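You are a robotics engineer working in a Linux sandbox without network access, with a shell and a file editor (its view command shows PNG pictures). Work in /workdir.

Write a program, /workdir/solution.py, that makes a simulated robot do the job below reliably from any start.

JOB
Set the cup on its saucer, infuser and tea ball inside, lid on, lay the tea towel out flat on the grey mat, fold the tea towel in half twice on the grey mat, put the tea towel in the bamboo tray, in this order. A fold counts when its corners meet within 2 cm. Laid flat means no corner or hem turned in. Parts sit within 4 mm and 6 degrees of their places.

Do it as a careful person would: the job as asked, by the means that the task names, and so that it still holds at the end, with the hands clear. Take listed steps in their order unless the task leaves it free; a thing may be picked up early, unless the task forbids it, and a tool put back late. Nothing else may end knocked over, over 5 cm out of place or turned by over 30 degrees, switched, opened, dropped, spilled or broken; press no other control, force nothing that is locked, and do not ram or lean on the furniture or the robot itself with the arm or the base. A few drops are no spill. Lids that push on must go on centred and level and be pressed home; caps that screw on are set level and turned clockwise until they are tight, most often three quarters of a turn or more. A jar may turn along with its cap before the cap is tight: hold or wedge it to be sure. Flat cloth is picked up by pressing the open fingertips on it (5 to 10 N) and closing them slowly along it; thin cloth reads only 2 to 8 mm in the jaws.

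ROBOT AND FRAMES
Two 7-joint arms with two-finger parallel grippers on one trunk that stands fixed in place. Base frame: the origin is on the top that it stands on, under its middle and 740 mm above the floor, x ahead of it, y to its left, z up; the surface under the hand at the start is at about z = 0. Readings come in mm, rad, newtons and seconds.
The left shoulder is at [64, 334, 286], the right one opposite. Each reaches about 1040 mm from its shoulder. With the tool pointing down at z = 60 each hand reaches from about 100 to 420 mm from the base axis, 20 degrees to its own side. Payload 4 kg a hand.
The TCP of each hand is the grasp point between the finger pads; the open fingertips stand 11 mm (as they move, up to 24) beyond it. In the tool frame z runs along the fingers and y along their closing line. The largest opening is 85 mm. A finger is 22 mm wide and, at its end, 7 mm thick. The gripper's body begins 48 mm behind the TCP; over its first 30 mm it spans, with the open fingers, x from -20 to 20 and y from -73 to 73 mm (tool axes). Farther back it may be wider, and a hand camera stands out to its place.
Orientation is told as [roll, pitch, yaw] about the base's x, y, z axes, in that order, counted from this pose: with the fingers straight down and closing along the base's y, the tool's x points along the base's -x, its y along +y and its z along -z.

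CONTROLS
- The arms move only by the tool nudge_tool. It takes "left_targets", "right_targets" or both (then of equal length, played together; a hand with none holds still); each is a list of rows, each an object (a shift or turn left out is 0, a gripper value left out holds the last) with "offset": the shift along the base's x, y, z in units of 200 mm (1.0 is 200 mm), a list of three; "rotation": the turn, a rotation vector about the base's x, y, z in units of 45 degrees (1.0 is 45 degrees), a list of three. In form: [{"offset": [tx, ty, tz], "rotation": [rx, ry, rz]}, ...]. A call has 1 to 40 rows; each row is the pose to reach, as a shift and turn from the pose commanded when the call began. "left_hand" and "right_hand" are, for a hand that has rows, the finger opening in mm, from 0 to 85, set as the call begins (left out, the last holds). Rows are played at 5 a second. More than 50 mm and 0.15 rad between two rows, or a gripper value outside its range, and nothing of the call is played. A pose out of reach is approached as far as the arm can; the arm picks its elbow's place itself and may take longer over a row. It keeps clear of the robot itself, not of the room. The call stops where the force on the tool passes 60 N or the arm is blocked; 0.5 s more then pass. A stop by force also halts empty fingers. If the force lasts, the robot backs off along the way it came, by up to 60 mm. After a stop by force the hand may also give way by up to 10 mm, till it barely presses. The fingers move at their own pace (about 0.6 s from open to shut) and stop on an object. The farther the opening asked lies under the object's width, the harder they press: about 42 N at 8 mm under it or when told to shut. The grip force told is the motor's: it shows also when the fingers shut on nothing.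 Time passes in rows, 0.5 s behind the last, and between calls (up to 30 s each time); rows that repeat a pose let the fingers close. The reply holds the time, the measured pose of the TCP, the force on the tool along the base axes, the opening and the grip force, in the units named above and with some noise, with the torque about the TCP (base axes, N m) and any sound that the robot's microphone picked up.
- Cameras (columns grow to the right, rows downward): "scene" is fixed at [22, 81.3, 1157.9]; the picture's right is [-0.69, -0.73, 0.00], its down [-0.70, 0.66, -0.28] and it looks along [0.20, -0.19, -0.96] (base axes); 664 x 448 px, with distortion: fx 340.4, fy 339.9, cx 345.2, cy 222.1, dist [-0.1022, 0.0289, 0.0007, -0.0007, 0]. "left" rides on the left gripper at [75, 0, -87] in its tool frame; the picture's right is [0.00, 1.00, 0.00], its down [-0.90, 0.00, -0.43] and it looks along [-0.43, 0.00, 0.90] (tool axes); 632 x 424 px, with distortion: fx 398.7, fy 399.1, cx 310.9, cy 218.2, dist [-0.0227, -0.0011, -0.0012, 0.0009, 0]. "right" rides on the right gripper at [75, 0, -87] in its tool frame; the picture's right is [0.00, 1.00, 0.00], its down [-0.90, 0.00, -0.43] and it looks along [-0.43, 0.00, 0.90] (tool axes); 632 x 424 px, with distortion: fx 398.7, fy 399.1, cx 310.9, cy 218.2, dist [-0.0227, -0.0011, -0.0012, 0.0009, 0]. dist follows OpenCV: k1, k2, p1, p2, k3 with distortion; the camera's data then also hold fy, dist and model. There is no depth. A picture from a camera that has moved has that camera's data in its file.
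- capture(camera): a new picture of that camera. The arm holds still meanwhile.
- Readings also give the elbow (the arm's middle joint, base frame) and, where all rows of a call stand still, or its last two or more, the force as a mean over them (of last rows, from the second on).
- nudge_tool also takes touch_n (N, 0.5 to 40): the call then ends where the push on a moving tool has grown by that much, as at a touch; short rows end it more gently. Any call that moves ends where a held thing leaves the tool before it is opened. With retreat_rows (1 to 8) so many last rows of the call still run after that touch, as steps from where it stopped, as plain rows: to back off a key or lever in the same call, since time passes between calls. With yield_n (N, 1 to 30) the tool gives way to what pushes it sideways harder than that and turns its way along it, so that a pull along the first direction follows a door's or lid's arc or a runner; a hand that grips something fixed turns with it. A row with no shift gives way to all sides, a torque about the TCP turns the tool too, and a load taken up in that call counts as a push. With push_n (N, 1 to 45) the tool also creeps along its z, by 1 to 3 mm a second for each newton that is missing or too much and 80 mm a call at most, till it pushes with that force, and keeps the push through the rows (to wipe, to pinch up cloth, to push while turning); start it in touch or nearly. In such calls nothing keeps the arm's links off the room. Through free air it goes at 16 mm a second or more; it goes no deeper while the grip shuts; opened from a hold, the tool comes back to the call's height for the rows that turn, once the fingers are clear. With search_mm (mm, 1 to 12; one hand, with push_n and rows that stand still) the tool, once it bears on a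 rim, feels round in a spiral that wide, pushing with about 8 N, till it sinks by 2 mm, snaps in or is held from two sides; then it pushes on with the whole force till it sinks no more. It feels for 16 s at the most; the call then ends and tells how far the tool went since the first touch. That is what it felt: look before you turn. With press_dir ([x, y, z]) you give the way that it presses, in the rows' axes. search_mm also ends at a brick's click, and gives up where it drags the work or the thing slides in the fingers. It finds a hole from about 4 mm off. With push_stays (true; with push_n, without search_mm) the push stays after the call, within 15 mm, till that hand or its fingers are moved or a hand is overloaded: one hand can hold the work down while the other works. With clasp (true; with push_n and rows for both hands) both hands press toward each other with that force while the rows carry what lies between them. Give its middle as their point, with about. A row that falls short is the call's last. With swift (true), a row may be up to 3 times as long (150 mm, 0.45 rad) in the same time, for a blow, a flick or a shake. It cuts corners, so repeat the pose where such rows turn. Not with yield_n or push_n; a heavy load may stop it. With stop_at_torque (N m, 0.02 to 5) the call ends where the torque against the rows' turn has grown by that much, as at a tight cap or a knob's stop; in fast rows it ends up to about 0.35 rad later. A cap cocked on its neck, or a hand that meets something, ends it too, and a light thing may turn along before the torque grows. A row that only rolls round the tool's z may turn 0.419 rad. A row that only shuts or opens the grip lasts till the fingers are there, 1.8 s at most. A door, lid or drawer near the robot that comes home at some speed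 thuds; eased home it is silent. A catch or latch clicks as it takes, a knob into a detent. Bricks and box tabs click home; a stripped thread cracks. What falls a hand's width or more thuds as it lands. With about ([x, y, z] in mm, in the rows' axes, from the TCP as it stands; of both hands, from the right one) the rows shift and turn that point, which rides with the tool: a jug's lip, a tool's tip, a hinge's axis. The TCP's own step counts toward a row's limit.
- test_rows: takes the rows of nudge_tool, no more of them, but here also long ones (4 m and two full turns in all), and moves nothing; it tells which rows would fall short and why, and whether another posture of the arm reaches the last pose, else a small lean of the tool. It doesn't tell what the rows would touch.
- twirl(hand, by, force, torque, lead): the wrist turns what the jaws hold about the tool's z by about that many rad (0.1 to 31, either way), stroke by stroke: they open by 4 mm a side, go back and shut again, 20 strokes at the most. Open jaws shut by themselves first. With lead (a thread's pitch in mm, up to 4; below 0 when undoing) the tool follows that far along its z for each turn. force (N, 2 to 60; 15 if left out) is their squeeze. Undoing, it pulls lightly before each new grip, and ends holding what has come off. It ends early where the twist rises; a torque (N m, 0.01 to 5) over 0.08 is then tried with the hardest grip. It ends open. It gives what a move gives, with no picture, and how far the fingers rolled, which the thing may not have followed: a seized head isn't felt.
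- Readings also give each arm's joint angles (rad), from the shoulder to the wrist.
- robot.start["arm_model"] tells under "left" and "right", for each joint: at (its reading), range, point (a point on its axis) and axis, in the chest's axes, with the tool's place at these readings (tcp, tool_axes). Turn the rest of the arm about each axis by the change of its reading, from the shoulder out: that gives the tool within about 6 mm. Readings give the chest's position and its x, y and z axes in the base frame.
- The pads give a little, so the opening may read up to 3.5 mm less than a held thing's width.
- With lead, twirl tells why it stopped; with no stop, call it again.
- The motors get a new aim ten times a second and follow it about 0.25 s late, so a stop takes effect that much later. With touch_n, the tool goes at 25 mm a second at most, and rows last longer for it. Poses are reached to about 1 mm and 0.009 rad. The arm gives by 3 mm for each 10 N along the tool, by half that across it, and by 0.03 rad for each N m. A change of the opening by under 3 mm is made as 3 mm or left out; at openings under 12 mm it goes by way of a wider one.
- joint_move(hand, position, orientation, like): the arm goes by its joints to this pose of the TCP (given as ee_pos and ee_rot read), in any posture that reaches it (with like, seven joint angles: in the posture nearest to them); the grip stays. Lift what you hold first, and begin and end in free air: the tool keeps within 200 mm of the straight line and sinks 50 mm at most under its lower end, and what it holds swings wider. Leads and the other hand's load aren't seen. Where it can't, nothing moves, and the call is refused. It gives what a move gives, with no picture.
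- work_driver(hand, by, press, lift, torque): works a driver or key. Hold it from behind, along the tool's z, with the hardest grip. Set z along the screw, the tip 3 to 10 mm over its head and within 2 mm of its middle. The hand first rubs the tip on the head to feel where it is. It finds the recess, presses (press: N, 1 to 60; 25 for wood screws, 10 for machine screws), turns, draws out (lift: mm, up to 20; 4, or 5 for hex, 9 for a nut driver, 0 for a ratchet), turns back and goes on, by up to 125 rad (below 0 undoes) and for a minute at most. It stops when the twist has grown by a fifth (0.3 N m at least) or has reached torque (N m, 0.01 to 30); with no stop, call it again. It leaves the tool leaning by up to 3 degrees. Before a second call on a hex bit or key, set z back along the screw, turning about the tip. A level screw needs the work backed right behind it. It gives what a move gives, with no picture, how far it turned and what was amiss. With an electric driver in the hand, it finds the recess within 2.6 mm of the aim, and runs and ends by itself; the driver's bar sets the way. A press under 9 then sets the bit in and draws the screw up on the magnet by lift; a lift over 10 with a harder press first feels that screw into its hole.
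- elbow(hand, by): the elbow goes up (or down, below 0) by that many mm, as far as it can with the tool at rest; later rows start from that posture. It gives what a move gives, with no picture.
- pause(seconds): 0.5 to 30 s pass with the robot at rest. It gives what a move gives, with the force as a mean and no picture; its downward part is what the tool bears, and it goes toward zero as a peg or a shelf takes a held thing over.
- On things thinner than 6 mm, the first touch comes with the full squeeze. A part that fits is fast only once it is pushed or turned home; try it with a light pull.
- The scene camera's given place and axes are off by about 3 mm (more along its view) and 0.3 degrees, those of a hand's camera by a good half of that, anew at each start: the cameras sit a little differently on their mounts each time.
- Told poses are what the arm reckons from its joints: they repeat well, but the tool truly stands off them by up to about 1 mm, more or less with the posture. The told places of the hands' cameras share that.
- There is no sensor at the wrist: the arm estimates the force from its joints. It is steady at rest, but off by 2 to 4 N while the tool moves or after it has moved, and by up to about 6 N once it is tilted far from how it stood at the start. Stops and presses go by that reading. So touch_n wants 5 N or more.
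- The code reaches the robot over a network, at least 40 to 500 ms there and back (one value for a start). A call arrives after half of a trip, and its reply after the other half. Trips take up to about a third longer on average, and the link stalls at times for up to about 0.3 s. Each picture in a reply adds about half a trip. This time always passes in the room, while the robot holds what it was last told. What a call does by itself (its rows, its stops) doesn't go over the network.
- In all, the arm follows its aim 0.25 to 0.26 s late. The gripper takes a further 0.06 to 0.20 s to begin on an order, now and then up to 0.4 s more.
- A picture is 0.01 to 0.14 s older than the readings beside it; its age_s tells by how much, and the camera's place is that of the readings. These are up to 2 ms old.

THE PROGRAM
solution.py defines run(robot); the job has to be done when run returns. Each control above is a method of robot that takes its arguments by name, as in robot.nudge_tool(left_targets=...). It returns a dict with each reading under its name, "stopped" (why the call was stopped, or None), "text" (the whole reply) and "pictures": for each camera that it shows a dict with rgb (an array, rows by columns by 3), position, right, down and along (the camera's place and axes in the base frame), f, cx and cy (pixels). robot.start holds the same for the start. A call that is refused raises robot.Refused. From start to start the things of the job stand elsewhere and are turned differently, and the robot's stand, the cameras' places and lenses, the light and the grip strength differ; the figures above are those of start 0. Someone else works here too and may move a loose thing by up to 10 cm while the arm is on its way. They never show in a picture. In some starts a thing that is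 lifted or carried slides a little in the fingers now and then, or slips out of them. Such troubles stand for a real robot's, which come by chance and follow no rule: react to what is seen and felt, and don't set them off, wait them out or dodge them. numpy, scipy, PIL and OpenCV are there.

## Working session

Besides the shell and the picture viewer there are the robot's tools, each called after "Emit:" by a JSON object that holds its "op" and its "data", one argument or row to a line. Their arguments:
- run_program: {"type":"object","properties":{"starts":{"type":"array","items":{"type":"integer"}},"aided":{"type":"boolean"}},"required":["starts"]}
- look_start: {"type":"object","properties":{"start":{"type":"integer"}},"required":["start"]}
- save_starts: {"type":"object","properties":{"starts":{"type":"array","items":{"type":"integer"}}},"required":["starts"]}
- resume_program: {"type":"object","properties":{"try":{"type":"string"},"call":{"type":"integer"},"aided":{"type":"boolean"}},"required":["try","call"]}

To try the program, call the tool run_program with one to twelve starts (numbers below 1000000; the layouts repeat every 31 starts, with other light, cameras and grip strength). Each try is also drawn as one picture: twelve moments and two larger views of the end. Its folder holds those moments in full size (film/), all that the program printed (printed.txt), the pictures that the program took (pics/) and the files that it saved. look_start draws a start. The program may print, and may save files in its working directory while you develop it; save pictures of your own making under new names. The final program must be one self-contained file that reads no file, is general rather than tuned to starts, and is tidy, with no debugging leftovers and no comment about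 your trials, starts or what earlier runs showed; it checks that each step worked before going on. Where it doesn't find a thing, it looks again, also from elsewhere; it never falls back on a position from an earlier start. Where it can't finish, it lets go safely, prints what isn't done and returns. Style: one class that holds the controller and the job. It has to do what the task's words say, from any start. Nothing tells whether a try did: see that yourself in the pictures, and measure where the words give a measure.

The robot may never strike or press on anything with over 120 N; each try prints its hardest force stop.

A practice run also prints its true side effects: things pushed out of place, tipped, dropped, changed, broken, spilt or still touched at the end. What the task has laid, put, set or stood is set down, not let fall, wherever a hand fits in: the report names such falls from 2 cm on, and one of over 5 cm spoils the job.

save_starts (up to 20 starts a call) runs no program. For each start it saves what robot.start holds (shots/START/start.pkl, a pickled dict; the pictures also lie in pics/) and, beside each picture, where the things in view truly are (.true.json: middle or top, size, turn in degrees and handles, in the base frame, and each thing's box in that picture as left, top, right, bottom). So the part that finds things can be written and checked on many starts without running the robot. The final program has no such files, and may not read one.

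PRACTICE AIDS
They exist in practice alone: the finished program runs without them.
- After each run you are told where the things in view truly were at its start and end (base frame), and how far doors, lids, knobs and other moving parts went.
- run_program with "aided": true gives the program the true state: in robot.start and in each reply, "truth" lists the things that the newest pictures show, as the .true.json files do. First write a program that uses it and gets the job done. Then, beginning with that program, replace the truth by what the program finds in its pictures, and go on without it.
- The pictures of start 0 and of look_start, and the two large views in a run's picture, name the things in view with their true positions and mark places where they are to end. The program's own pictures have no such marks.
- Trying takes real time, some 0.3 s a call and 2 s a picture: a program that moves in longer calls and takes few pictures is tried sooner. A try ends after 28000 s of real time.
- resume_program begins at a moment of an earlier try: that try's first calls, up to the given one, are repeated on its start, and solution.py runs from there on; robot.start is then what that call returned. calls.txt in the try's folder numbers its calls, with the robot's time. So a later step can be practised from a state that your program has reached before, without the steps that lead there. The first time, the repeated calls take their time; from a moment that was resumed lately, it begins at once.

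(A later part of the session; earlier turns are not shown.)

```bash
cd /workdir/dev; cat p_see.py p_tea.py; cat xlib2.py xk.py mk.sh
```

```text
    # --------------------------------------------------------------- seeing things

    def likeness(self, tones, hue):
        """How well tones fit a hue, however deep or pale it shows, from 0 to 1."""
        depth = np.hypot(*hue)
        if depth == 0:
            return np.exp(-(tones[..., :2] ** 2).sum(-1) / 0.11 ** 2)
        along, aside = tones[..., :2] @ hue / depth, self.cross(tones, np.array(hue)) / depth
        return np.clip(2 * along / depth - 0.3, 0, 1) * np.exp(-(aside / 0.11) ** 2)

    def find_rectangle(self, pictures, likeness, size, top):
        """The block of that size whose border best fits a likeness of tones, or None."""
        scale, band, votes = 2.5, 12, 0.0
        for picture in pictures:
            tones, seen, origin = self.top_view(picture, "tones", WORK + top * UP, 720, scale)
            votes = votes + seen * (likeness(tones) - 0.5)
        votes = np.clip(votes, -0.5, 0.5).astype(np.float32)
        reach = int((np.hypot(*size) / 2 + band) / scale)
        x, y = np.meshgrid(*[np.arange(-reach, reach + 1) * scale] * 2)

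        def match(yaw):
            beyond = self.outside(self.block([0, 0], yaw, np.array(size) / 2, 14, top), np.stack([x, y, 0 * x], -1))
            kernel = -np.clip(beyond / scale, -1, 1) * (np.abs(beyond) < band)
            _, score, _, place = cv2.minMaxLoc(cv2.filter2D(votes, -1, 2 * kernel / np.abs(kernel).sum(),
                                                            borderType=cv2.BORDER_CONSTANT))
            return score, yaw, place

        yaw = max(map(match, range(0, 90 if size[0] == size[1] else 180, 5)))[1]
        score, yaw, place = max(map(match, yaw + np.arange(-3, 3.1, 0.5)))
        return self.block(origin[:2] + scale * np.array(place), yaw, np.array(size) / 2, 14, top) if score > 0.3 else None

    def find_tray(self, pictures):
        return self.find_rectangle(pictures, lambda tones: self.likeness(tones, BAMBOO), (240, 240), 28)

    def outline_match(self, picture, part, places, blur):
        """How well a part's outlines show in the picture, for each place [x, y, z of its top, tilt].

        The tilt, in radians, is about the picture's right; blur is how far off an edge may be, in mm.
        """
        ways = np.array([self.heading(angle) for angle in np.arange(0, 360, 7.5)])
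        middle, points, normals = places[:, :3].mean(0), [], []
        for radius, height, rounding in part["edges"]:
            ring = radius * ways + (height - part["height"]) * UP
            normal = np.cross(np.cross(UP, ways), picture["position"] - middle - ring)
            normal /= np.linalg.norm(normal, axis=1, keepdims=True)
            points.append(ring + rounding * normal)
            normals.append(np.sign(rounding) * normal)
        points, normals = np.concatenate(points), np.concatenate(normals)
        points = places[:, None, :3] + points + places[:, 3, None, None] * np.cross(picture["right"], points)
        inner, outer = (self.sample(picture["tones"], self.project(picture, points + side * blur * normals))
                        for side in (-1, 1))
        step = (inner - outer) @ np.r_[2 * self.unit(np.array(part["hue"])), part["bright"]]
        seen = self.sample(picture["seen"], self.project(picture, points))
        return (seen * self.likeness(inner, part["hue"]) * np.tanh(np.maximum(step, 0) / 0.4)).mean(1)

    def see_part(self, picture, name, near, reach, loose=False):
        """Where a part of the tea set shows within reach of a place of its foot: (foot, tilt, match).

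        Only a loose part, one in the fingers, may be tilted.
        """
        part = PARTS[name]
        x, y = (axis.ravel() for axis in np.meshgrid(*[np.arange(-reach, reach + 1, 2 + reach / 150)] * 2))
        places = np.r_[near + part["height"] * UP, 0] + np.c_[x, y, 0 * x, 0 * x]
        chunks = np.array_split(places, 1 + len(places) // 2000)
        best = places[np.argmax(np.concatenate([self.outline_match(picture, part, chunk, 2.2) for chunk in chunks]))]
        ray = best[:3] - picture["position"]
        pixel = np.linalg.norm(ray) / picture["f"]
        places = best + self.random.normal(size=(500, 4)) * [1.5, 1.5, 1.5, 0.04 * loose]
        places[:, :3] += self.random.normal(size=(500, 1)) * 4 * self.unit(ray)
        for blur in np.geomspace(2.0, 1.2 * pixel, 9):
            match = self.outline_match(picture, part, places, blur)
            elite = places[np.argsort(match)[-50:]]
            best = elite.mean(0)
            places = best + self.random.normal(size=(300, 50)) @ (elite - best) * 1.15 / np.sqrt(50)
        turned = np.cross(picture["right"], UP) * best[3]
        return best[:3] - part["height"] * (UP + turned), np.degrees(best[3]), match.max()

    def on_stack(self, name):
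        return name in self.feet and self.feet[name][2] > TRAY_FLOOR

    def spot_part(self, picture, name, near, reach, least):
        """The foot of a standing part, if it shows at least that well. A part on the stack keeps its height."""
        foot, _, match = self.see_part(picture, name, near, reach)
        if match < least:
            return None
        floor = near[2] if self.on_stack(name) else TRAY_FLOOR * (self.outside(self.tea_tray, foot) < 0)
        ray = foot + PARTS[name]["edges"][0][1] * UP - picture["position"]
        return foot + ray * (floor - foot[2]) / ray[2]

    # ---------------------------------------------------------- finding the things

    def survey_table(self):
        """Look over the table, from other places if need be, for the mat and the two trays."""
        pictures = []
        for shift in ELSEWHERE:
            pictures += [self.look(hand, point + shift, *view) for hand, point, *view in VIEWS]
            self.mat = self.find_rectangle(pictures, lambda tones: self.likeness(tones, GREY), (860, 540), 0)
            self.tea_tray = self.find_rectangle(pictures, lambda tones: np.clip(-0.6 - 2 * tones[..., 2], 0, 1), (200, 200), 14)
            self.tray = self.find_tray(pictures)
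            if self.mat and self.tea_tray and self.tray:
                return
        raise Trouble("the mat and the trays are not all to be seen")

    def find_parts(self):
        """Find the saucer and the parts that are not on it yet, looking round the tea tray for as long as one is missing."""
        missing = [name for name in PARTS if not self.on_stack(name)]
        for shift in (*ELSEWHERE, [200, -200, 0]):
            middle = self.tea_tray["centre"] + [-40, -70, 0] + shift
            picture = self.look("left", middle, 165, 440)
            for name in missing[:]:
                least = 0.2 if name == "saucer" else 0.4
                foot = self.spot_part(picture, name, middle + TRAY_FLOOR * UP, 270, least)
                if foot is not None:
                    self.note_place(name, foot)
                    missing.remove(name)
            if not missing:
                return
        raise Trouble(f"the {missing[0]} is not to be seen standing")

    def note_place(self, name, foot):
        """Keep where a part stands; the saucer and what is stacked on it move together."""
        stack = ["saucer", *filter(self.on_stack, ORDER)]
        if name in stack and name in self.feet:
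            shift = (foot - self.feet[name]) * [1, 1, 0]
            self.feet.update({other: self.feet[other] + shift for other in stack})
        else:
            self.feet[name] = foot

    def plan_site(self):
        """Choose where the towel is to lie: at the mat's far edge, midway between the tea set and the bamboo tray."""
        self.across = self.heading(self.mat["yaw"])
        self.across *= np.sign(self.across @ (self.tray["centre"] - self.tea_tray["centre"]))
        self.along = np.cross(UP, self.across)
        far = self.mat["centre"] + (self.mat["half"][1] - LONG / 2 - 16) * self.along
        x, y = np.meshgrid(*[np.linspace(-1, 1, 25)] * 2)
        cloth = far + np.c_[x.ravel(), y.ravel()] * [SHORT / 2, LONG / 2] @ [self.across, self.along]
        shift = max(range(-200, 201, 4), key=lambda shift: min(
            self.outside(thing, cloth + shift * self.across).min() for thing in self.obstacles()))
        self.site = far + shift * self.across
        self.edge = LONG / 2 + 16 + 20

    # ------------------------------------------------------------------ the tea set

    def grasp_pose(self, name):
        """The left hand's pose on a part, as upright as reach allows and clear of all else there and at the saucer."""
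        part, others, choices = PARTS[name], self.obstacles(name), []
        height, width = part["grip"]
        for yaw, pitch in product(range(120, 226, 15), range(10, 31, 2)):
            lift = (height + 11 * np.sin(np.radians(pitch))) * UP
            poses = [self.make_pose("left", foot + lift, yaw, pitch) for foot in (self.feet[name], self.seat(name))]
            room = min(self.clearance(poses[0], width + 20, [thing for thing in others if thing is not self.tea_tray]),
                       self.clearance(poses[1], width + 20, self.fixtures), 12)
            if all(self.in_reach("left", pose) and self.twist("left", pose) < 320 for pose in poses):
                choices.append((pitch + abs(yaw - 165) / 10 - 2 * room, poses[0]))
        if not choices:
            raise Trouble(f"the {name} is out of reach")
        return min(choices, key=lambda choice: choice[0])[1]

    def seat(self, name):
        """Where a part's foot belongs."""
        base, height, _ = PARTS[name]["seat"]
        return self.feet[base] + height * UP

    def way_over(self, goal, name, hang):
        """Waypoints that keep the left hand, and a part whose foot hangs that far under it, low but clear."""
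        start, others = self.pose("left"), self.obstacles(name)
        path = np.linspace(start, goal, 3 + int(self.gap(start, goal) / 25))
        berth = min(150, *np.hypot(*path[[0, -1], :2].T))
        path[:, :2] *= np.maximum(berth / np.hypot(*path[:, :2].T), 1)[:, None]
        for pose in path:
            under = [thing["top"] for thing in others[len(self.fixtures):]
                     if self.outside(thing, pose[:3]) < PARTS[name]["radius"] + 55]
            pose[2] = max(under, default=0) + hang + 12
        path[-1] = goal
        path[:-1, 2] = np.maximum(path[:-1, 2], path[1:, 2])
        return [self.raised("left", path[0, 2]), *path[1:]]

    def pick_up(self, name):
        """Grip a part, after a last look from just above it. Returns its foot's place from the fingertips."""
        part = PARTS[name]
        height, width = part["grip"]
        for _ in range(4):
            grasp, expected = self.grasp_pose(name), self.feet[name]
            hover = self.shifted(grasp, (part["height"] + 28 - height) * UP)
            travel = max(145, hover[2]) * UP
            self.go({"left": [self.raised("left", travel[2]), self.shifted(hover, travel - hover[2] * UP), hover]},
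                    opening=width + 20)
            foot = self.spot_part(self.capture("left"), name, expected, 30, 0.25)
            if foot is None:
                del self.feet[name]
                self.find_parts()
                continue
            self.feet[name] = foot
            if self.gap(foot, expected) > 10:
                continue
            grasp, hover = (self.shifted(pose, foot - expected) for pose in (grasp, hover))
            self.go({"left": self.shifted(hover, -15 * UP)}, rigid=True)
            self.move({"left": grasp}, step=8, rigid=True, touch_n=6)
            if self.pose("left")[2] < grasp[2] + 3:
                self.grip(["left"], 0, hold=1)
                if abs(self.width("left") - width) < 4.5:
                    self.holding.add("left")
                    return foot - self.pose("left")[:3]
            self.release(name)
        raise Trouble(f"the {name} cannot be gripped")

    def release(self, name):
        self.grip(["left"], PARTS[name]["grip"][1] + 18)
        self.holding.discard("left")
        self.move({"left": self.shifted(self.pose("left"), 45 * UP)})

    def line_up(self, name, offset):
        """See the held part and its base in one picture; returns the hand's pose that seats it, and the new offset."""
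        base, height, _ = PARTS[name]["seat"]
        if abs(self.width("left") - PARTS[name]["grip"][1]) > 5:
            raise Trouble(f"the {name} slipped out")
        picture, pose = self.capture("left"), self.pose("left")
        target, _, match = self.see_part(picture, base, self.feet[base], 25)
        if match < 0.1:
            raise Trouble(f"the {base} is not where it was")
        foot, tilt, match = self.see_part(picture, name, pose[:3] + offset, 10, name in ("cup", "infuser"))
        if match < 0.12:
            raise Trouble(f"the {name} sits badly in the fingers")
        self.note_place(base, np.r_[target[:2], self.feet[base][2]])
        offset = Rotation.from_rotvec(-tilt * picture["right"], degrees=True).apply(foot - pose[:3])
        return np.r_[target + height * UP - offset, pose[3], pose[4] + tilt, pose[5]], offset

    def set_down(self, name, offset):
        """Carry the held part over its base and lower it until it is felt to sit."""
        base, height, slack = PARTS[name]["seat"]
        rise = PARTS[base]["height"] - height
        seated = np.r_[self.seat(name) - offset, self.pose("left")[3:]]
        self.go({"left": self.way_over(self.shifted(seated, (rise + 26) * UP), name, -offset[2])}, step=28, rigid=True)
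        for _ in range(3):
            seated, offset = self.line_up(name, offset)
            aim = self.shifted(seated, 0.8 * self.heading(seated[3]))
            self.go({"left": [self.shifted(aim, (rise + above) * UP) for above in (20, 7)]}, step=15, rigid=True)
            if slack is None:
                # The fingers do not fit into the infuser: they stop at its rim.
                self.move({"left": self.shifted(aim, (rise - PARTS[name]["grip"][0]) * UP)}, step=4, rigid=True, touch_n=5)
                return self.release(name)
            self.move({"left": self.shifted(aim, -5 * UP)}, step=4, rigid=True, touch_n=5)
            if self.pose("left")[2] < seated[2] + slack:
                return self.release(name)
            self.go({"left": self.shifted(self.pose("left"), (seated[2] + rise + 26 - self.pose("left")[2]) * UP)},
                    step=10, rigid=True)
        raise Trouble(f"the {name} does not go onto the {base}")

    def put_back(self, name, offset):
        """Stand a part that is still in the fingers where it was picked up."""
        if self.width("left") > PARTS[name]["grip"][1] - 8:
            back = np.r_[self.feet[name] - offset, self.pose("left")[3:]]
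            self.move({"left": self.way_over(self.shifted(back, 20 * UP), name, -offset[2])}, step=28)
            self.move({"left": self.shifted(back, -6 * UP)}, step=4, touch_n=5)
        self.release(name)

    def check_stack(self):
        """Look from above at the stack, and strike off the parts at its top that are not in their places.

        One that stands there askew is taken up from there again; one that is gone is looked for.
        """
        picture = self.look("left", self.feet["saucer"] * [1, 1, 0] + 70 * UP, 165, 240)
        saucer = self.spot_part(picture, "saucer", self.feet["saucer"], 110, 0.15)
        if saucer is not None:
            self.note_place("saucer", saucer)
        while self.stacked:
            name = self.stacked[-1]
            seat, play = self.seat(name), 15 if name == "ball" else 3.5
            foot, _, match = self.see_part(picture, name, seat, 25)
            if match > (0.5 if name == "lid" else 0.25) and abs(foot[2] - seat[2]) < play + 7:
                ray = foot + PARTS[name]["edges"][0][1] * UP - picture["position"]
                self.feet[name] = foot + ray * (seat[2] - foot[2]) / ray[2]
                if self.gap(foot, seat) > play:
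                    self.note(f"the {self.stacked.pop()} sits askew")
                break
            self.note(f"the {self.stacked.pop()} is not in its place")
            del self.feet[name]
        if saucer is None or len(self.feet) < len(PARTS):
            self.find_parts()

    def assemble(self):
        """Stack the parts in their order; one that does not go in is put back and gripped anew."""
        self.find_parts()
        for _ in range(3 * len(ORDER)):
            name = ORDER[len(self.stacked)]
            offset = self.pick_up(name)
            try:
                self.set_down(name, offset)
                self.feet[name] = self.seat(name)
                self.stacked.append(name)
            except Trouble as trouble:
                self.note(trouble)
                self.put_back(name, offset)
            self.check_stack()
            if len(self.stacked) == len(ORDER):
                return
        raise Trouble(f"the {ORDER[len(self.stacked)]} does not stay in its place")
def cs(s):
    s.capture('scene'); x=s.things['tea towel']; return [UV(c).round().astype(int).tolist() for c in x['own_corners']],x['lies_open'],x['top_z']
def variant(options):
    f='/workdir/dev/counter'; n=int(open(f).read()); open(f,'w').write(str(n+1)); v=options[n%len(options)]; print('variant',v); return v
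def close(s,hand,p,yaw,d=260,pitch=-10):
    o=OTHER[hand]
    s.move({o:s.retire(o)})
    s.move({hand:[s.raised(hand,120),s.view_pose(hand,p,yaw,d,pitch)]},opening=85); s.capture(hand)

def spread3(s):
    c=np.array(s.things['tea towel']['own_corners']); d=s.gap(c[:,None],c[None]); e=np.linalg.norm(c[:,None]-c[None],axis=-1)
    return 'spread %.0f 3d %.0f'%(d[d<150].max(),e[d<150].max()),[UV(p).round().astype(int).tolist() for p in c]
def greys(s):
    s.truth_site(); s.grey={k:np.array([0.02,-0.05,4.8],np.float32) for k in ('left','right','scene')}
def experiment(s):
    greys(s); s.PROBE=True
    s.V=dict(s.V,**variant([dict()]))
    t=s.see_towel(s.capture('left'),s.site_point(0,85),6)
    for f in (s.fold_again,s.turn_round,s.lay_in_tray):
        t=f(t); print(f.__name__,s.n,spread3(s),t and s.frame(t)[3],s.things['tea towel']['top_z'])
cd /workdir/dev; cat p_head.py p_geom.py p_see.py p_tea.py p_clothvis.py p_cloth.py $(ls p_more*.py 2>/dev/null) harness.py site_truth.py $1 > ../solution.py; python3 -m py_compile ../solution.py; date
```

```bash
cd /workdir/runs; for s in 131 148 154 164; do echo == $s; grep -n "" 132_start$s/log.txt | awk '/>> fold_again/{f=1} f' | cut -c1-260 | head -42; done
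```

```text
== 131
112:>> fold_again
113:#71 t=181.9  L[144.3 462.8 240.1] tw180 [-0.  0.] w85.1 F[-1  2  0]
114:#72 t=185.4  R[367.8 201.2 149.9] tw193 [0. 0.] w85.1 F[0 0 2] E[368. -50. 671.]
115:#73 t=186.8  R[366.8 201.3  12.6] tw193 [0. 0.] w85.1 F[0 1 2] E[395.  42. 615.]
116:#74 t=189.0  R[367.2 201.7 -10.9] tw193 [0. 0.] w85.1 F[ 1 -1  3] E[395.  60. 602.] stopped in row 7 (right hand): the force on the tool changed by as much as was asked; the 
117:#75 t=190.1  R[367.  202.  -11.2] tw193 [-0.  0.] w85.6 F[ 0 -1  9] E[395.  60. 602.]
118:#76 t=192.1  R[364.3 274.8 -11.4] tw191 [-0.  0.] w85.6 F[-3 -4  9] E[395.  90. 575.]
119:#77 t=194.4  L[144.4 462.8 240.1] tw180 [-0.  0.] w85.1 F[-1  2  1] R[363.2 274.9 156.1] tw190 [0. 0.] w85.1 F[ 1 -1  1] E[376.   3. 646.]
120:#78 t=196.0  L[144.4 462.8 240. ] tw180 [-0.  0.] w85.1 F[-1  2  1] R[363.5 296.5 299.7] tw190 [-12.   0.] w85.1 F[ 0 -1  0] E[349. -82. 686.]
121:#79 cap right [[218, 358, -1], [511, 351, -13], [517, 361, 0], [221, 360, -1]] 0.5 10.0
122:   seen 10 whole False area 0.476 [([507, 182], 0.4), ([515, 359], 0.87), ([219, 358], 0.6)]
123:   fold size [301.9 178.9] fill 0.951 at [364.  271.4   0. ] az -45.0
124:   TRUE push_to_edge spread 18 [[4, 6], [2, 11], [0, 13]] 0.5 10.0
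125:!! trouble the folded towel is not to be seen
126:DONE 196.0
127:real 764
== 148
190:>> fold_again
191:#120 t=300.6  L[145.7 462.6 239.6] tw180 [-0.  0.] w85.3 F[ 0 -1 -1]
192:#121 t=304.4  R[336.9 251.2 151.4] tw188 [0. 0.] w85.3 F[ 1 -1  1] E[447.  -7. 623.]
193:#122 t=308.2 joint_move R[337.5 251.  151.2] tw188 [0. 0.] w85.3 F[ 1 -1  2] E[326.  -6. 661.] [0.546, 0.473, -0.145, 1.7, 0.084, 0.981, 0.065]
194:#123 t=309.7  R[335.1 252.4  12.3] tw188 [-0. -0.] w85.3 F[ 1 -1  1] E[339.  76. 606.]
195:#124 t=312.0  R[335.9 252.3 -10.8] tw188 [-0.  0.] w85.3 F[ 1 -2  3] E[340.  90. 592.] stopped in row 7 (right hand): the force on the tool changed by as much as was asked; the 
196:#125 t=313.3  R[335.9 252.5 -11.2] tw188 [-0.  0.] w85.7 F[ 1 -2  8] E[340.  90. 592.]
197:#126 t=315.3  R[336.4 325.3 -11.2] tw187 [-0.  0.] w85.7 F[-1 -3  9] E[339. 121. 562.]
198:#127 t=317.7  L[144.6 462.9 239.8] tw180 [-0.  0.] w85.3 F[ 0 -1 -2] R[336.2 326.  155.3] tw187 [-0.  0.] w85.3 F[0 0 1] E[329.  44. 631.]
199:#128 t=319.4  L[144.6 462.8 239.7] tw180 [-0.  0.] w85.3 F[ 0 -1 -2] R[335.5 347.4 300.3] tw186 [-12.  -0.] w85.3 F[ 0 -2  0] E[320. -33. 673.]
200:#129 cap right [[188, 403, -12], [483, 401, -13], [486, 409, -4], [202, 412, 21]] 0.5 21.0
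201:   seen 19 whole False area 0.472 [([485, 412], 0.38), ([197, 416], 0.38), ([188, 236], 0.56)]
202:   fold size [298.4 179.1] fill 0.955 at [337.1 324.9   0. ] az -45.3
203:   TRUE push_to_edge spread 37 [[14, 3], [9, 8], [33, 9]] 0.5 21.0
204:!! trouble the folded towel is not to be seen
205:DONE 319.4
206:real 1341
== 154
174:>> fold_again
175:#112 t=293.1  L[145.4 462.7 240.9] tw180 [-0.  0.] w85.2 F[0 0 1]
176:#113 t=296.8  R[356.2 210.2 150. ] tw191 [0. 0.] w85.2 F[2 4 1] E[360. -42. 670.]
177:#114 t=299.0  R[353.4 211.3  12.5] tw191 [-0. -0.] w85.2 F[2 0 0] E[379.  50. 615.]
178:#115 t=301.3  R[353.8 211.5 -10.8] tw191 [-0. -0.] w85.2 F[2 2 3] E[380.  67. 601.] stopped in row 7 (right hand): the force on the tool changed by as much as was asked; the 
179:#116 t=302.6  R[354.  211.5 -11.2] tw192 [-0.  0.] w85.2 F[0 3 9] E[379.  68. 601.]
180:#117 t=304.7  R[355.4 279.8 -11.4] tw189 [0. 0.] w85.5 F[-1 -3  8] E[380.  96. 575.]
181:#118 t=307.1  L[144.6 463.5 240.7] tw180 [-0.  0.] w85.2 F[1 0 0] R[354.7 279.4 156. ] tw189 [0. 0.] w85.2 F[2 2 0] E[364.   8. 646.]
182:#119 t=308.9  L[144.2 463.2 239.6] tw180 [0. 0.] w85.2 F[1 0 1] R[355.7 301.8 300.1] tw189 [-12.   0.] w85.2 F[ 0  1 -2] E[340. -77. 686.]
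183:#120 cap right [[204, 358, -6], [486, 343, 2], [501, 357, -2], [209, 359, -6]] 0.5 9.0
184:   seen 15 whole True area 0.469 [([500, 363], 0.75), ([207, 361], 0.76), ([209, 188], 0.44)]
185:   fold size [297.7 177.5] fill 0.959 at [353.7 276.7   0. ] az -45.0
186:   TRUE push_to_edge spread 21 [[6, 16], [1, 14], [0, -4]] 0.5 9.0
187:#121 t=312.9  L[144.5 463.2 239.8] tw180 [-0.  0.] w52.5 F[1 0 2] R[724.8 -32.3 299.7] tw180 [ 0. -0.] w52.0 F[-1  3  0] E[ 430. -130.  673.]
188:#122 t=319.3 joint_move L[355.7 305.4 170. ] tw267 [-0. 55.] w52.5 F[-2  2  0] [0.586, 0.464, -0.113, 2.393, 0.079, -0.668, -1.536]
189:#123 t=323.8  L[368.8 359.2   2.3] tw172 [ 0. 58.] w52.5 F[-1  2  0]
190:#124 t=327.0  L[369.6 327.4   1.4] tw175 [ 0. 58.] w52.5 F[ 0  4 -1] stopped in row 10 (left hand): the force on the tool changed by as much as was asked; the 
191:#125 t=328.9  L[369.6 336.4  22.6] tw174 [-0. 58.] w52.5 F[ 1  1 -2]
192:#126 t=330.8  L[369.5 346.3   8.3] tw173 [-0. 58.] w2.5 F[-1  2  1]
193:#127 cap left [[206, 360, -5], [484, 344, 2], [498, 359, -1], [213, 361, -5]] 0.51 16.0
194:   PROBE clamped 23 127 l2.5 [369. 346.   8.] [[213, 361, -5], [206, 360, -5], [484, 344, 2], [498, 359, -1]]
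195:>> pinch
196:#128 t=334.2  R[353.4 200.2 150.8] tw191 [-8.  0.] w37.2 F[ 2 -2  2] E[342. -82. 687.]
197:#129 t=335.7  R[356.  200.7  13.8] tw191 [-8. -0.] w37.2 F[0 2 0] E[369.  28. 633.]
198:#130 t=337.6  R[356.  200.7   1.9] tw192 [-8.  0.] w37.2 F[2 0 1] E[365.  41. 625.] stopped in row 5 (right hand): the force on the tool changed by as much as was asked; the 
199:#131 t=339.8  R[356.  201.1   2.8] tw192 [-8.  0.] w3.2 F[2 1 8] E[364.  40. 626.]
200:#132 cap left [[205, 345, 4], [484, 334, 1], [499, 347, 2], [211, 347, 3]] 0.48 22.0
201:   PROBE pinched 132 l2.5 [369. 346.   8.] r3.2 [356. 201.   3.] [[211, 347, 3], [205, 345, 4], [484, 334, 1], [499, 347, 2]]
202:#133 t=347.5  L[313.6 381.9 111.7] tw258 [-0. 62.] w2.5 F[-3  0  0] R[458.  366.4  98.7] tw288 [0. 0.] w3.2 F[1 1 0] E[467.  75. 550.]
203:#134 cap left [[298, 366, -28], [300, 386, 8], [276, 395, 8], [301, 375, -13]] 0.1 119.0
204:   PROBE over 134 l2.5 [314. 382. 112.] r3.2 [458. 366.  99.] [[301, 375, -13], [298, 366, -28], [300, 386, 8], [276, 395, 8]]
205:#135 t=349.2  L[313.6 381.9 111.7] tw258 [-0. 62.] w2.5 F[-3  0  0] R[457.9 346.7  94. ] tw289 [0. 2.] w3.2 F[1 2 2] E[470.  54. 567.]
206:   FELL SHORT {'left': array([312.9, 136.2,  12. ]), 'right': array([458.1, 132.7,   8. ])} {'left': [-0.429, 1.319, -1.162, 2.527, -0.176, -1.143, -0.29], 'right': [0.134, 0.848, -0.614, 1.347, 0.511, 1.07, 1.538]}
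207:!! trouble fell short
208:#136 t=350.6  R[458.2 346.9  93.5] tw289 [0. 2.] w37.2 F[1 2 2] E[471.  55. 566.]
209:#137 t=352.1  R[457.7 344.8 153.6] tw289 [0. 2.] w37.2 F[ 1  1 -1] E[460.  36. 588.]
210:#138 t=357.4  R[725.5 -31.5 299.4] tw180 [-0. -0.] w37.2 F[3 0 0] E[ 432. -138.  673.]
211:#139 t=360.1  L[355.3 115.4  20.1] tw287 [-0. 50.] w2.5 F[-3  1  1]
212:#140 t=361.4  L[355.2 115.3  20.2] tw287 [ 0. 50.] w16.5 F[-4  2  0]
213:#141 t=364.5  L[345.2 116.3 180.4] tw287 [ 0. 38.] w16.5 F[-4  2  0]
214:#142 t=372.8 joint_move L[144.7 463.7 240.1] tw180 [-0.  0.] w16.5 F[ 0 -1  2] [0.248, 0.227, -0.024, 1.742, 0.002, 1.171, 0.003]
215:DONE 372.8
== 164
134:>> fold_again
135:#86 t=214.9  L[145.4 462.7 240.2] tw180 [0. 0.] w85.2 F[-1  0  0]
136:#87 t=217.8  R[358.4 200.4 148.9] tw192 [-0.  0.] w85.2 F[-1  2  0] E[311. -43. 678.]
137:#88 t=219.2  R[358.6 200.2  12.9] tw192 [ 0. -0.] w85.2 F[0 2 0] E[336.  53. 623.]
138:#89 t=221.4  R[358.7 200.7 -11.3] tw192 [-0. -0.] w85.2 F[0 2 2] E[339.  72. 609.] stopped in row 7 (right hand): the force on the tool changed by as much as was asked; the 
139:#90 t=222.6  R[358.9 200.8 -11.7] tw192 [-1.  0.] w85.6 F[0 2 9] E[339.  71. 609.]
140:#91 t=224.7  R[360.  274.3 -11.8] tw191 [-0.  0.] w85.6 F[-2  1  8] E[335. 100. 584.]
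141:#92 t=227.0  L[144.5 463.4 240.1] tw180 [0. 0.] w85.2 F[-1 -1  1] R[359.7 274.7 156.5] tw191 [-0. -0.] w85.2 F[ 0  1 -1] E[320.   9. 654.]
142:#93 t=228.8  L[145.1 463.1 240.2] tw180 [-0.  0.] w85.2 F[-1 -1  1] R[358.7 296.  299.8] tw190 [-12.   0.] w85.2 F[ 0  2 -1] E[307. -76. 690.]
143:#94 cap right [[208, 361, 3], [494, 351, -10], [508, 350, -13], [214, 351, -12]] 0.49 12.0
144:   seen 10 whole True area 0.482 [([507, 184], 0.51), ([505, 350], 0.57), ([206, 364], 0.47), ([210, 183], 0.5)]
145:   fold size [299.8 179.5] fill 0.966 at [357.2 273.4   0. ] az -44.9
146:   TRUE push_to_edge spread 19 [[-6, -14], [10, 1], [15, 3]] 0.49 12.0
147:#95 t=233.1  L[145.3 462.9 239.9] tw180 [0. 0.] w52.0 F[-1 -1  0] R[724.9 -30.4 299.9] tw179 [ 0. -0.] w52.0 F[0 1 0] E[420. -92. 669.]
148:#96 t=239.4 joint_move L[359.1 300.9 170.1] tw267 [-0. 55.] w52.0 F[0 2 0] [0.583, 0.469, -0.141, 2.382, 0.037, -0.66, -1.503]
149:#97 t=243.8  L[368.  355.6   2.1] tw172 [ 0. 58.] w52.0 F[0 0 2]
150:#98 t=246.7  L[367.3 326.8   1.4] tw175 [-0. 58.] w52.4 F[0 3 2] stopped in row 10 (left hand): the force on the tool changed by as much as was asked; the 
151:#99 t=248.5  L[367.9 333.2  22.7] tw174 [-0. 58.] w52.0 F[ 0  1 -1]
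152:#100 t=250.3  L[367.9 344.    7.8] tw173 [-0. 58.] w2.8 F[ 1 -1  1]
153:#101 cap left [[210, 361, 4], [492, 356, -8], [506, 356, -12], [216, 354, -11]] 0.5 17.0
154:   PROBE clamped 21 101 l2.8 [368. 344.   8.] [[210, 361, 4], [216, 354, -11], [506, 356, -12], [492, 356, -8]]
155:>> pinch
156:#102 t=254.5  R[360.9 193.6 151. ] tw192 [-8.  0.] w37.2 F[0 2 0] E[314. -82. 691.]
157:#103 t=255.8  R[360.5 193.3  14.3] tw192 [-8. -0.] w37.2 F[1 2 1] E[349.  30. 636.]
158:#104 t=257.6  R[360.1 194.8   1.5] tw192 [-8. -0.] w37.2 F[-1  2  1] E[352.  43. 628.] stopped in row 5 (right hand): the force on the tool changed by as much as was asked; the 
159:#105 t=260.2  R[360.1 197.1   2.8] tw193 [-8.  0.] w3.6 F[0 1 9] E[348.  42. 628.]
160:#106 cap left [[209, 347, 6], [494, 352, -1], [507, 353, -2], [214, 348, 0]] 0.48 21.0
161:   PROBE pinched 106 l2.8 [368. 344.   8.] r3.6 [360. 197.   3.] [[209, 347, 6], [214, 348, 0], [507, 353, -2], [494, 352, -1]]
162:#107 t=266.9  L[315.9 380.4 112. ] tw258 [ 0. 62.] w2.8 F[1 0 0] R[463.3 371.1  98.2] tw289 [0. 0.] w3.6 F[-1  2  1] E[432.  85. 562.]
163:#108 cap left [[285, 361, -12], [294, 396, 26], [282, 377, 3], [296, 390, -12]] 0.11 120.0
164:   PROBE over 108 l2.8 [316. 380. 112.] r3.6 [463. 371.  98.] [[285, 361, -12], [296, 390, -12], [282, 377, 3], [294, 396, 26]]
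165:#109 t=269.3  L[316.6 377.9 111.4] tw259 [ 0. 62.] w2.8 F[0 3 0] R[463.4 352.5  92.4] tw289 [0. 2.] w3.6 F[2 4 0] E[436.  66. 578.]
166:   FELL SHORT {'left': array([315.6, 135.5,  12. ]), 'right': array([462.9, 137.9,   8. ])} {'left': [-0.332, 1.169, -0.986, 2.529, -0.051, -1.131, -0.546], 'right': [0.25, 0.81, -0.372, 1.326, 0.309, 1.026, 1.689]}
167:!! trouble fell short
168:#110 t=270.5  R[463.5 352.5  92.6] tw289 [0. 2.] w37.6 F[ 0  2 -1] E[436.  66. 578.]
169:#111 t=271.7  R[463.2 350.1 153.1] tw289 [0. 2.] w37.6 F[ 0  1 -1] E[426.  46. 599.]
170:#112 t=276.9  R[725.  -32.1 300. ] tw180 [ 0. -1.] w37.6 F[0 2 0] E[ 423. -109.  672.]
171:#113 t=280.2  L[358.8 110.9  19.9] tw287 [-0. 50.] w2.8 F[0 1 0]
172:#114 t=282.2  L[358.6 110.5  19.7] tw287 [-0. 50.] w15.6 F[2 1 1]
173:#115 t=285.1  L[349.2 110.5 180.6] tw287 [ 0. 38.] w15.6 F[-1  0  0]
174:#116 t=292.6 joint_move L[144.4 462.8 240.2] tw180 [-0.  0.] w15.6 F[ 0 -1  0] [0.265, 0.223, -0.009, 1.747, 0.0, 1.168, 0.002]
175:DONE 292.6
```

```bash
cd /workdir/runs; grep -v "^#.* cap" 132_start170/log.txt | cut -c1-210 | sed -n 1,110p; cat ../dev/sheet.py ../dev/brief.py
```

```text
>> variant 62
#1 t=4.7  L[372.6 106.3 440.1] tw197 [-20.   0.] w85.2 F[ 1 -1 -1] R[724.6 -31.7 299.8] tw180 [-0.  0.] w85.2 F[-1  0  1] E[ 429. -129.  673.]
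#3 t=8.4  L[145.9 462.6 240.3] tw180 [ 0. -0.] w85.2 F[ 0 -2 -1] R[716.3 107.9 398. ] tw191 [-12.  -0.] w85.2 F[ 0 -1  1] E[ 409. -113.  677.]
#5 t=10.9  L[ 97.4 131.1 329.4] tw237 [-12.   0.] w85.2 F[ 2 -1 -1] R[724.6 -31.2 300.4] tw180 [-0.  0.] w85.2 F[1 0 1] E[ 428. -128.  673.]
>> find_parts
#7 t=18.0  L[111.9 126.2 309.3] tw236 [-12.   0.] w85.2 F[ 1 -2 -1] R[725.7 -31.7 300.6] tw180 [-0.  0.] w85.2 F[1 0 0] E[ 429. -127.  673.]
   see saucer 270 at [ 117.1 -112.7   -2.8] tilt 0.0 match 0.53 err [ 2.1 -0.7 -3.3] 0
   see cup 270 at [184.7  21.7   6.4] tilt 0.0 match 0.57 err [ 2.7 -1.3  2.4] 0
   see infuser 270 at [119.9  88.8  -0.5] tilt 0.0 match 0.53 err [ 1.9 -0.2 -5. ] 0
   see ball 270 at [189.3 153.7   3.5] tilt 0.0 match 0.76 err [ 2.3 -1.3 -0.5] 0
   see lid 270 at [252.2  86.1  10.1] tilt 0.0 match 0.96 err [ 2.2 -2.9  6.1] 0
site [397.  132.3   0. ] az -45.0 mat [373.   58.3   0. ] tray [705.3 203.3   0. ] 46.0
>> search_towel
#9 t=24.7  L[144.9 464.3 239.7] tw180 [0. 0.] w85.2 F[ 1 -1  0] R[725.  -32.1 300.1] tw180 [-0.  0.] w85.2 F[ 0 -1  1] E[ 428. -128.  673.]
   seen 1 whole True area 0.160 [([646, 27], 0.56), ([697, -149], 0.63)]
#11 t=26.6  L[145.1 461.8 240.4] tw180 [-0.  0.] w85.2 F[0 0 0] R[756.6 -39.6 398.5] tw208 [-12.  -0.] w85.2 F[ 0 -1  0] E[ 404. -161.  685.]
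   seen 2 whole True area 0.169 [([683, -137], 0.8)]
>> best_hem_hold
>> drag_by_corner
>> pinch
#13 t=28.8  R[ 684.4 -115.7  149. ] tw208 [-0. -0.] w37.6 F[-1 -1  2] E[ 438. -155.  673.]
#14 t=30.2  R[ 682.8 -115.7   11.6] tw208 [0. 0.] w37.6 F[0 0 1] E[ 528. -136.  618.]
#15 t=31.9  R[ 684.4 -115.4    1.5] tw208 [-0.  0.] w37.6 F[-1 -1  3] E[ 536. -136.  612.] stopped in row 5 (right hand): the force on the tool changed by as much as was asked; the 
#16 t=34.0  R[ 684.6 -114.8    2. ] tw208 [-0.  0.] w0.0 F[0 1 8] E[ 535. -137.  612.]
!! trouble the towel is not in the fingers
#17 t=35.7  R[ 684.  -114.4    2.4] tw208 [-0. -0.] w36.8 F[0 0 1] E[ 535. -136.  613.]
#18 t=36.7  R[ 683.3 -115.8   59.7] tw208 [-0.  0.] w36.8 F[ 0 -1  0] E[ 493. -142.  643.]
#19 t=38.9  R[724.8 -31.8 300. ] tw181 [ 0. -0.] w36.8 F[-1 -1  2] E[ 429. -126.  672.]
#20 t=41.8  L[380.8 136.5 439.7] tw194 [-20.  -0.] w85.2 F[ 0  0 -1] R[725.  -32.1 299.4] tw180 [-0. -0.] w85.2 F[0 0 0] E[ 427. -126.  673.]
   seen 3 whole False area 0.023 []
>> search_towel 2.0
#22 t=45.8  L[145.5 463.5 241.1] tw180 [-0.  0.] w85.2 F[1 0 0] R[725.1 -31.9 300.1] tw180 [-0. -0.] w85.2 F[ 0 -1  1] E[ 427. -126.  673.]
   seen 4 whole True area 0.154 [([879, -84], 0.41), ([691, -125], 0.58)]
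#24 t=48.4  L[144.3 463.2 239.8] tw180 [-0.  0.] w85.2 F[0 0 0] R[757.9 -33.9 398.4] tw207 [-12.   0.] w85.2 F[0 0 0] E[ 407. -158.  684.]
   seen 5 whole True area 0.158 []
>> best_hem_hold
>> drag_by_corner
>> pinch
#26 t=52.9  R[636.    4.9 149.9] tw328 [0. 0.] w36.8 F[-1 -1  1] E[ 444. -161.  670.]
#27 t=54.1  R[635.6   4.1  11.6] tw328 [-0. -0.] w36.8 F[0 0 1] E[ 529. -118.  614.]
#28 t=55.8  R[637.1   3.7   2.3] tw328 [ 0. -0.] w36.8 F[-1 -1  4] E[ 535. -113.  608.] stopped in row 5 (right hand): the force on the tool changed by as much as was asked; the 
#29 t=61.6  R[636.3   5.3   3.2] tw328 [0. 0.] w3.6 F[1 0 8] E[ 535. -114.  609.]
#30 t=67.1  R[276.1 261.1 476.5] tw137 [-5. -4.] w3.1 F[ 0 -2  0] E[268. -66. 687.]
#31 t=71.7  R[ 662.7 -101.1    8.5] tw214 [-0.  0.] w3.1 F[ 0 -1  1] E[511. -78. 616.]
>> second_corner left
#32 t=75.1  L[352.9 109.2 435. ] tw242 [-24.   7.] w85.2 F[ 1 -1 -2]
   seen 6 whole True area 0.356 [([474, 117], 0.49), ([382, 72], 0.69), ([376, 32], 0.82), ([425, -54], 0.65)]
>> pinch
#34 t=79.7  L[396.1  24.4 150.4] tw135 [-0. -0.] w36.8 F[ 1 -1  0]
#35 t=81.8  L[395.5  24.3  11.6] tw135 [0. 0.] w36.4 F[ 0  0 -1]
#36 t=83.4  L[396.2  23.5   2.4] tw135 [ 0. -0.] w36.8 F[1 0 1] stopped in row 5 (left hand): the force on the tool changed by as much as was asked; the c
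#37 t=85.5  L[396.6  23.8   2.8] tw135 [ 0. -0.] w0.0 F[0 1 8]
!! trouble the towel is not in the fingers
#38 t=87.6  L[396.7  23.8   3.5] tw135 [ 0. -0.] w36.8 F[ 0 -1  0]
#39 t=88.7  L[395.1  24.7  56.6] tw135 [-0.  0.] w36.8 F[ 1  0 -2]
#40 t=93.3  L[145.7 461.1 240. ] tw180 [0. 0.] w36.8 F[0 0 0]
#41 t=95.1  R[ 662.  -102.5    8.4] tw214 [-0. -0.] w37.2 F[1 0 0] E[511. -78. 616.]
#42 t=96.2  R[ 662.8 -102.3   67.9] tw214 [-0. -0.] w37.2 F[-1  0  1] E[465. -86. 647.]
#43 t=98.1  R[723.9 -31.9 299.8] tw180 [0. 0.] w37.2 F[-1 -1  1] E[416. -74. 665.]
#44 t=101.5  L[380.1 139.7 439.5] tw193 [-20.  -0.] w85.2 F[ 1  0 -1] R[724.6 -31.8 300.3] tw180 [-0. -0.] w85.2 F[0 0 0] E[414. -75. 666.]
   seen 7 whole False area 0.319 [([477, 113], 0.43), ([387, 74], 0.79), ([377, 31], 0.87), ([427, -56], 0.38)]
>> search_towel 2.0
#46 t=105.6  L[145.4 462.1 240.2] tw180 [-0.  0.] w85.2 F[ 1  0 -1] R[725.5 -31.1 299.9] tw180 [-0. -0.] w85.2 F[0 0 1] E[414. -75. 666.]
   seen 8 whole True area 0.360 [([471, 109], 0.48), ([383, 73], 0.72), ([373, 27], 0.89)]
#48 t=107.8  L[144.3 462.6 239.8] tw180 [ 0. -0.] w85.2 F[ 2 -1 -1] R[558.7  13.6 398.3] tw189 [-12.   0.] w85.2 F[ 0 -1  0] E[ 263. -228.  705.]
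   seen 9 whole True area 0.358 [([385, 72], 0.77), ([376, 29], 0.9)]
>> best_hem_hold
>> drag_by_corner
>> pinch
#50 t=111.9  R[395.4  21.9 150.8] tw52 [-6. -0.] w36.8 F[0 0 1] E[ 298. -152.  704.]
#51 t=113.2  R[396.2  22.4  14.2] tw52 [-6.  0.] w36.8 F[ 0 -1  2] E[354.  -1. 654.]
#52 t=114.7  R[395.7  23.    3.1] tw52 [-6.  0.] w36.8 F[-1 -1  4] E[359.  11. 645.] stopped in row 4 (right hand): the force on the tool changed by as much as was asked; the 
#53 t=116.0  R[396.   23.4   3.5] tw52 [-6. -0.] w0.0 F[ 1 -1  7] E[359.  10. 646.]
!! trouble the towel is not in the fingers
#54 t=118.1  R[396.2  23.4   4.2] tw52 [-6. -0.] w36.8 F[0 0 1] E[359.   9. 647.]
#55 t=119.3  R[393.7  28.5  61.4] tw51 [-6.  0.] w36.8 F[ 0 -2  1] E[333. -57. 681.]
#56 t=123.3  R[724.4 -32.3 299.7] tw180 [-0.  0.] w36.8 F[-1 -1  1] E[ 448. -178.  669.]
#57 t=126.0  L[380.3 137.5 440.1] tw194 [-20.  -0.] w85.2 F[ 1  0 -2] R[725.3 -31.6 299.8] tw180 [-0.  0.] w85.2 F[ 0 -1  1] E[ 449. -177.  669.]
   seen 10 whole False area 0.324 [([469, 114], 0.43), ([381, 74], 0.74), ([374, 29], 0.89)]
>> search_towel 2.0
#59 t=130.0  L[146.2 462.4 240.1] tw180 [-0.  0.] w85.2 F[ 0 -1 -1] R[725.1 -31.5 300.5] tw180 [-0.  0.] w85.2 F[ 0 -2  1] E[ 449. -177.  669.]
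   seen 11 whole True area 0.357 [([463, 111], 0.48), ([376, 70], 0.8), ([369, 26], 0.82)]
#61 t=132.9  L[144.1 463.7 239.8] tw180 [-0.  0.] w85.2 F[ 0 -1 -1] R[552.   16.7 398.2] tw188 [-12.   0.] w85.2 F[ 1 -1  0] E[ 235. -199.  705.]
   seen 12 whole True area 0.354 [([379, 72], 0.82), ([372, 28], 0.87)]
>> best_hem_hold
>> drag_by_corner
>> pinch
#63 t=137.1  R[390.8  21.1 151.3] tw50 [-6.  0.] w36.8 F[ 0 -1  2] E[ 343. -169.  701.]
#64 t=140.5 joint_move R[390.4  21.  151. ] tw50 [-6.  0.] w36.8 F[ 0 -1  0] E[ 295. -154.  704.] [0.445, 0.099, 0.066, 2.253, 0.087, 0.867, -2.407]
#65 t=141.8  R[392.4  21.1  13.6] tw51 [-6. -0.] w36.8 F[-1 -1  2] E[343.   3. 653.]
#66 t=143.3  R[392.5  21.5   2.8] tw51 [-6.  0.] w36.8 F[ 0 -1  5] E[351.  14. 645.] stopped in row 4 (right hand): the force on the tool changed by as much as was asked; the 
#67 t=144.8  R[393.   22.1   3.7] tw51 [-6. -0.] w0.0 F[ 1 -1  8] E[350.  14. 646.]
!! trouble the towel is not in the fingers
#68 t=146.9  R[392.8  22.    4.4] tw51 [-6.  0.] w36.8 F[0 0 1] E[351.  13. 646.]
#69 t=148.0  R[389.6  26.3  61.2] tw50 [-6. -0.] w36.8 F[ 0 -1  1] E[322. -55. 681.]
#70 t=152.0  R[725.7 -31.9 300.4] tw180 [0. 0.] w36.8 F[0 0 0] E[ 449. -175.  669.]
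#71 t=155.1  L[380.9 137.2 440.5] tw194 [-20.  -0.] w85.2 F[ 0 -1 -2] R[724.3 -30.6 299.4] tw180 [-0.  0.] w85.2 F[0 0 0] E[ 445. -175.  671.]
   seen 13 whole False area 0.328 [([460, 116], 0.45), ([373, 71], 0.75), ([369, 26], 0.84)]
>> search_towel 2.0
#73 t=159.1  L[145.  462.8 239. ] tw180 [-0.  0.] w85.2 F[ 1  0 -1] R[725.3 -32.4 299.7] tw180 [-0. -0.] w85.2 F[1 0 2] E[ 447. -175.  670.]
   seen 14 whole True area 0.357 [([455, 113], 0.52), ([367, 69], 0.76), ([363, 24], 0.83)]
#75 t=162.1  L[145.3 463.6 239.9] tw180 [0. 0.] w85.2 F[ 1 -1 -1] R[544.4  19.9 398.3] tw187 [-12.   0.] w85.2 F[ 0 -2  2] E[ 235. -202.  705.]
   seen 15 whole True area 0.354 [([371, 70], 0.77), ([367, 25], 0.8)]
>> best_hem_hold
>> drag_by_corner
>> pinch
#77 t=166.3  R[390.7  63.4 150.8] tw50 [-0.  0.] w37.6 F[ 0 -1  2] E[ 351. -163.  699.]
#78 t=169.6 joint_move R[391.1  63.8 150.9] tw50 [-0. -0.] w37.6 F[0 0 1] E[ 296. -141.  703.] [0.494, 0.126, 0.147, 2.215, -0.017, 0.805, -2.239]
#79 t=170.9  R[390.5  64.3  11.7] tw50 [0. 0.] w37.6 F[ 0 -1  2] E[358.   2. 651.]
#80 t=172.5  R[391.8  63.4   0.4] tw51 [0. 0.] w37.6 F[0 0 3] E[367.  12. 643.] stopped in row 5 (right hand): the force on the tool changed by as much as was asked; the 
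import sys,glob,re,pickle,cv2,numpy as np
sys.path.insert(0,'/workdir'); 
src=open('/workdir/solution.py').read().split('import time, os')[0]; exec(src)
run=sys.argv[1]; stage=sys.argv[2]; half=int(sys.argv[3]); zoom=float(sys.argv[4]); cols=int(sys.argv[5]); only=sys.argv[6:] 
S=TeaService.__new__(TeaService); ims=[]
Q=.5**.5
for d in sorted(glob.glob(f'/workdir/runs/{run}_*'),key=lambda d:int(d.split('start')[-1])):
    if only and d.split('start')[-1] not in only: continue
    last=None
    for l in open(d+'/log.txt'):
        if l.startswith('   seen'): last=int(l.split()[1])
        if re.search(stage,l):
            p=pickle.load(open(glob.glob(f'{d}/v{last:02d}_*.pkl')[0],'rb')); cs=p['cs']; c=np.array(p['around'])
            if half<100: c=cs.mean(0)
            n=int(2*half*zoom); a,b=np.meshgrid(np.linspace(-half,half,n),np.linspace(half,-half,n))
            P=np.stack([c[0]+Q*(a+b),c[1]+Q*(b-a),0*a+5],-1); px=S.project(p['picture'],P).astype(np.float32)
            im=cv2.remap(p['picture']['rgb'],px[...,0],px[...,1],cv2.INTER_CUBIC)[:,:,::-1].copy()
            for k,q in enumerate(cs):
                e=q-p['picture']['position']; q=q+e*(5-q[2])/e[2]-c; xy=(int((Q*(q[0]-q[1])+half)*zoom),int((half-Q*(q[0]+q[1]))*zoom)); cv2.circle(im,xy,3,[(0,0,255),(0,255,0),(0,255,255),(255,0,255)][k],-1)
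            cv2.putText(im,d.split('start')[-1],(4,18),0,.6,(0,255,255),2); ims.append(im)
while len(ims)%cols: ims.append(0*ims[0])
cv2.imwrite('o.png',np.vstack([np.hstack(ims[i:i+cols]) for i in range(0,len(ims),cols)]))
import sys,glob,re
for d in sorted(glob.glob(f'/workdir/runs/{sys.argv[1]}*'),key=lambda d:int(d.split('start')[-1])):
    out=[]
    go=False
    for l in open(d+'/log.txt'):
        l=l.rstrip(); go|=l.startswith('site')
        m=re.match(r'#(\d+) cap (left|right) \[\[.*\]\] ([\d.]+)',l)
        if m:
            if go: out.append(f'#{m[1]}:{float(m[3])*100:.0f}')
        elif l.startswith('>> '):
            w=l.split(); k={'drag_by_corner':'DRAG','lay_by_diagonal':'diag','smooth_out':'smooth','fold_once':'FOLD1','fold_again':'FOLD2','lay_in_tray':'TRAY','search_towel':'search'}.get(w[1])
            if w[1]=='lay_by_hem': k=('S' if float(w[2])<300 else 'L')+w[2][:3]
            if w[1]=='take_open_hem': k='far' if w[2]=='1' else 'near'
            if w[1]=='catch_flap': k='catch'+w[2][0].upper()
            if w[1]=='variant': k='('+w[2]+')'
            if w[1]=='lay_for_next_corner': k=('D' if float(w[2])>360 else 'L')+w[2][:3]
            if k: out.append(k)
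        elif l.startswith('!!'): out.append(l.replace('trouble ','')[:60])
        elif 'FELL SHORT' in l: out.append('SHORT!')
        elif 'leant' in l or 'passed' in l or 'blocked' in l: out.append('HIT!'+l.split()[0])
        elif 'FLAT? True' in l: out.append('OK')
        elif '   TRUE' in l: out.append('spread='+l.split()[3])
        elif l.startswith(('real','DONE','Traceback')): out.append(l[:12])
    print(d.split('start')[-1]+':',' '.join(out))
```

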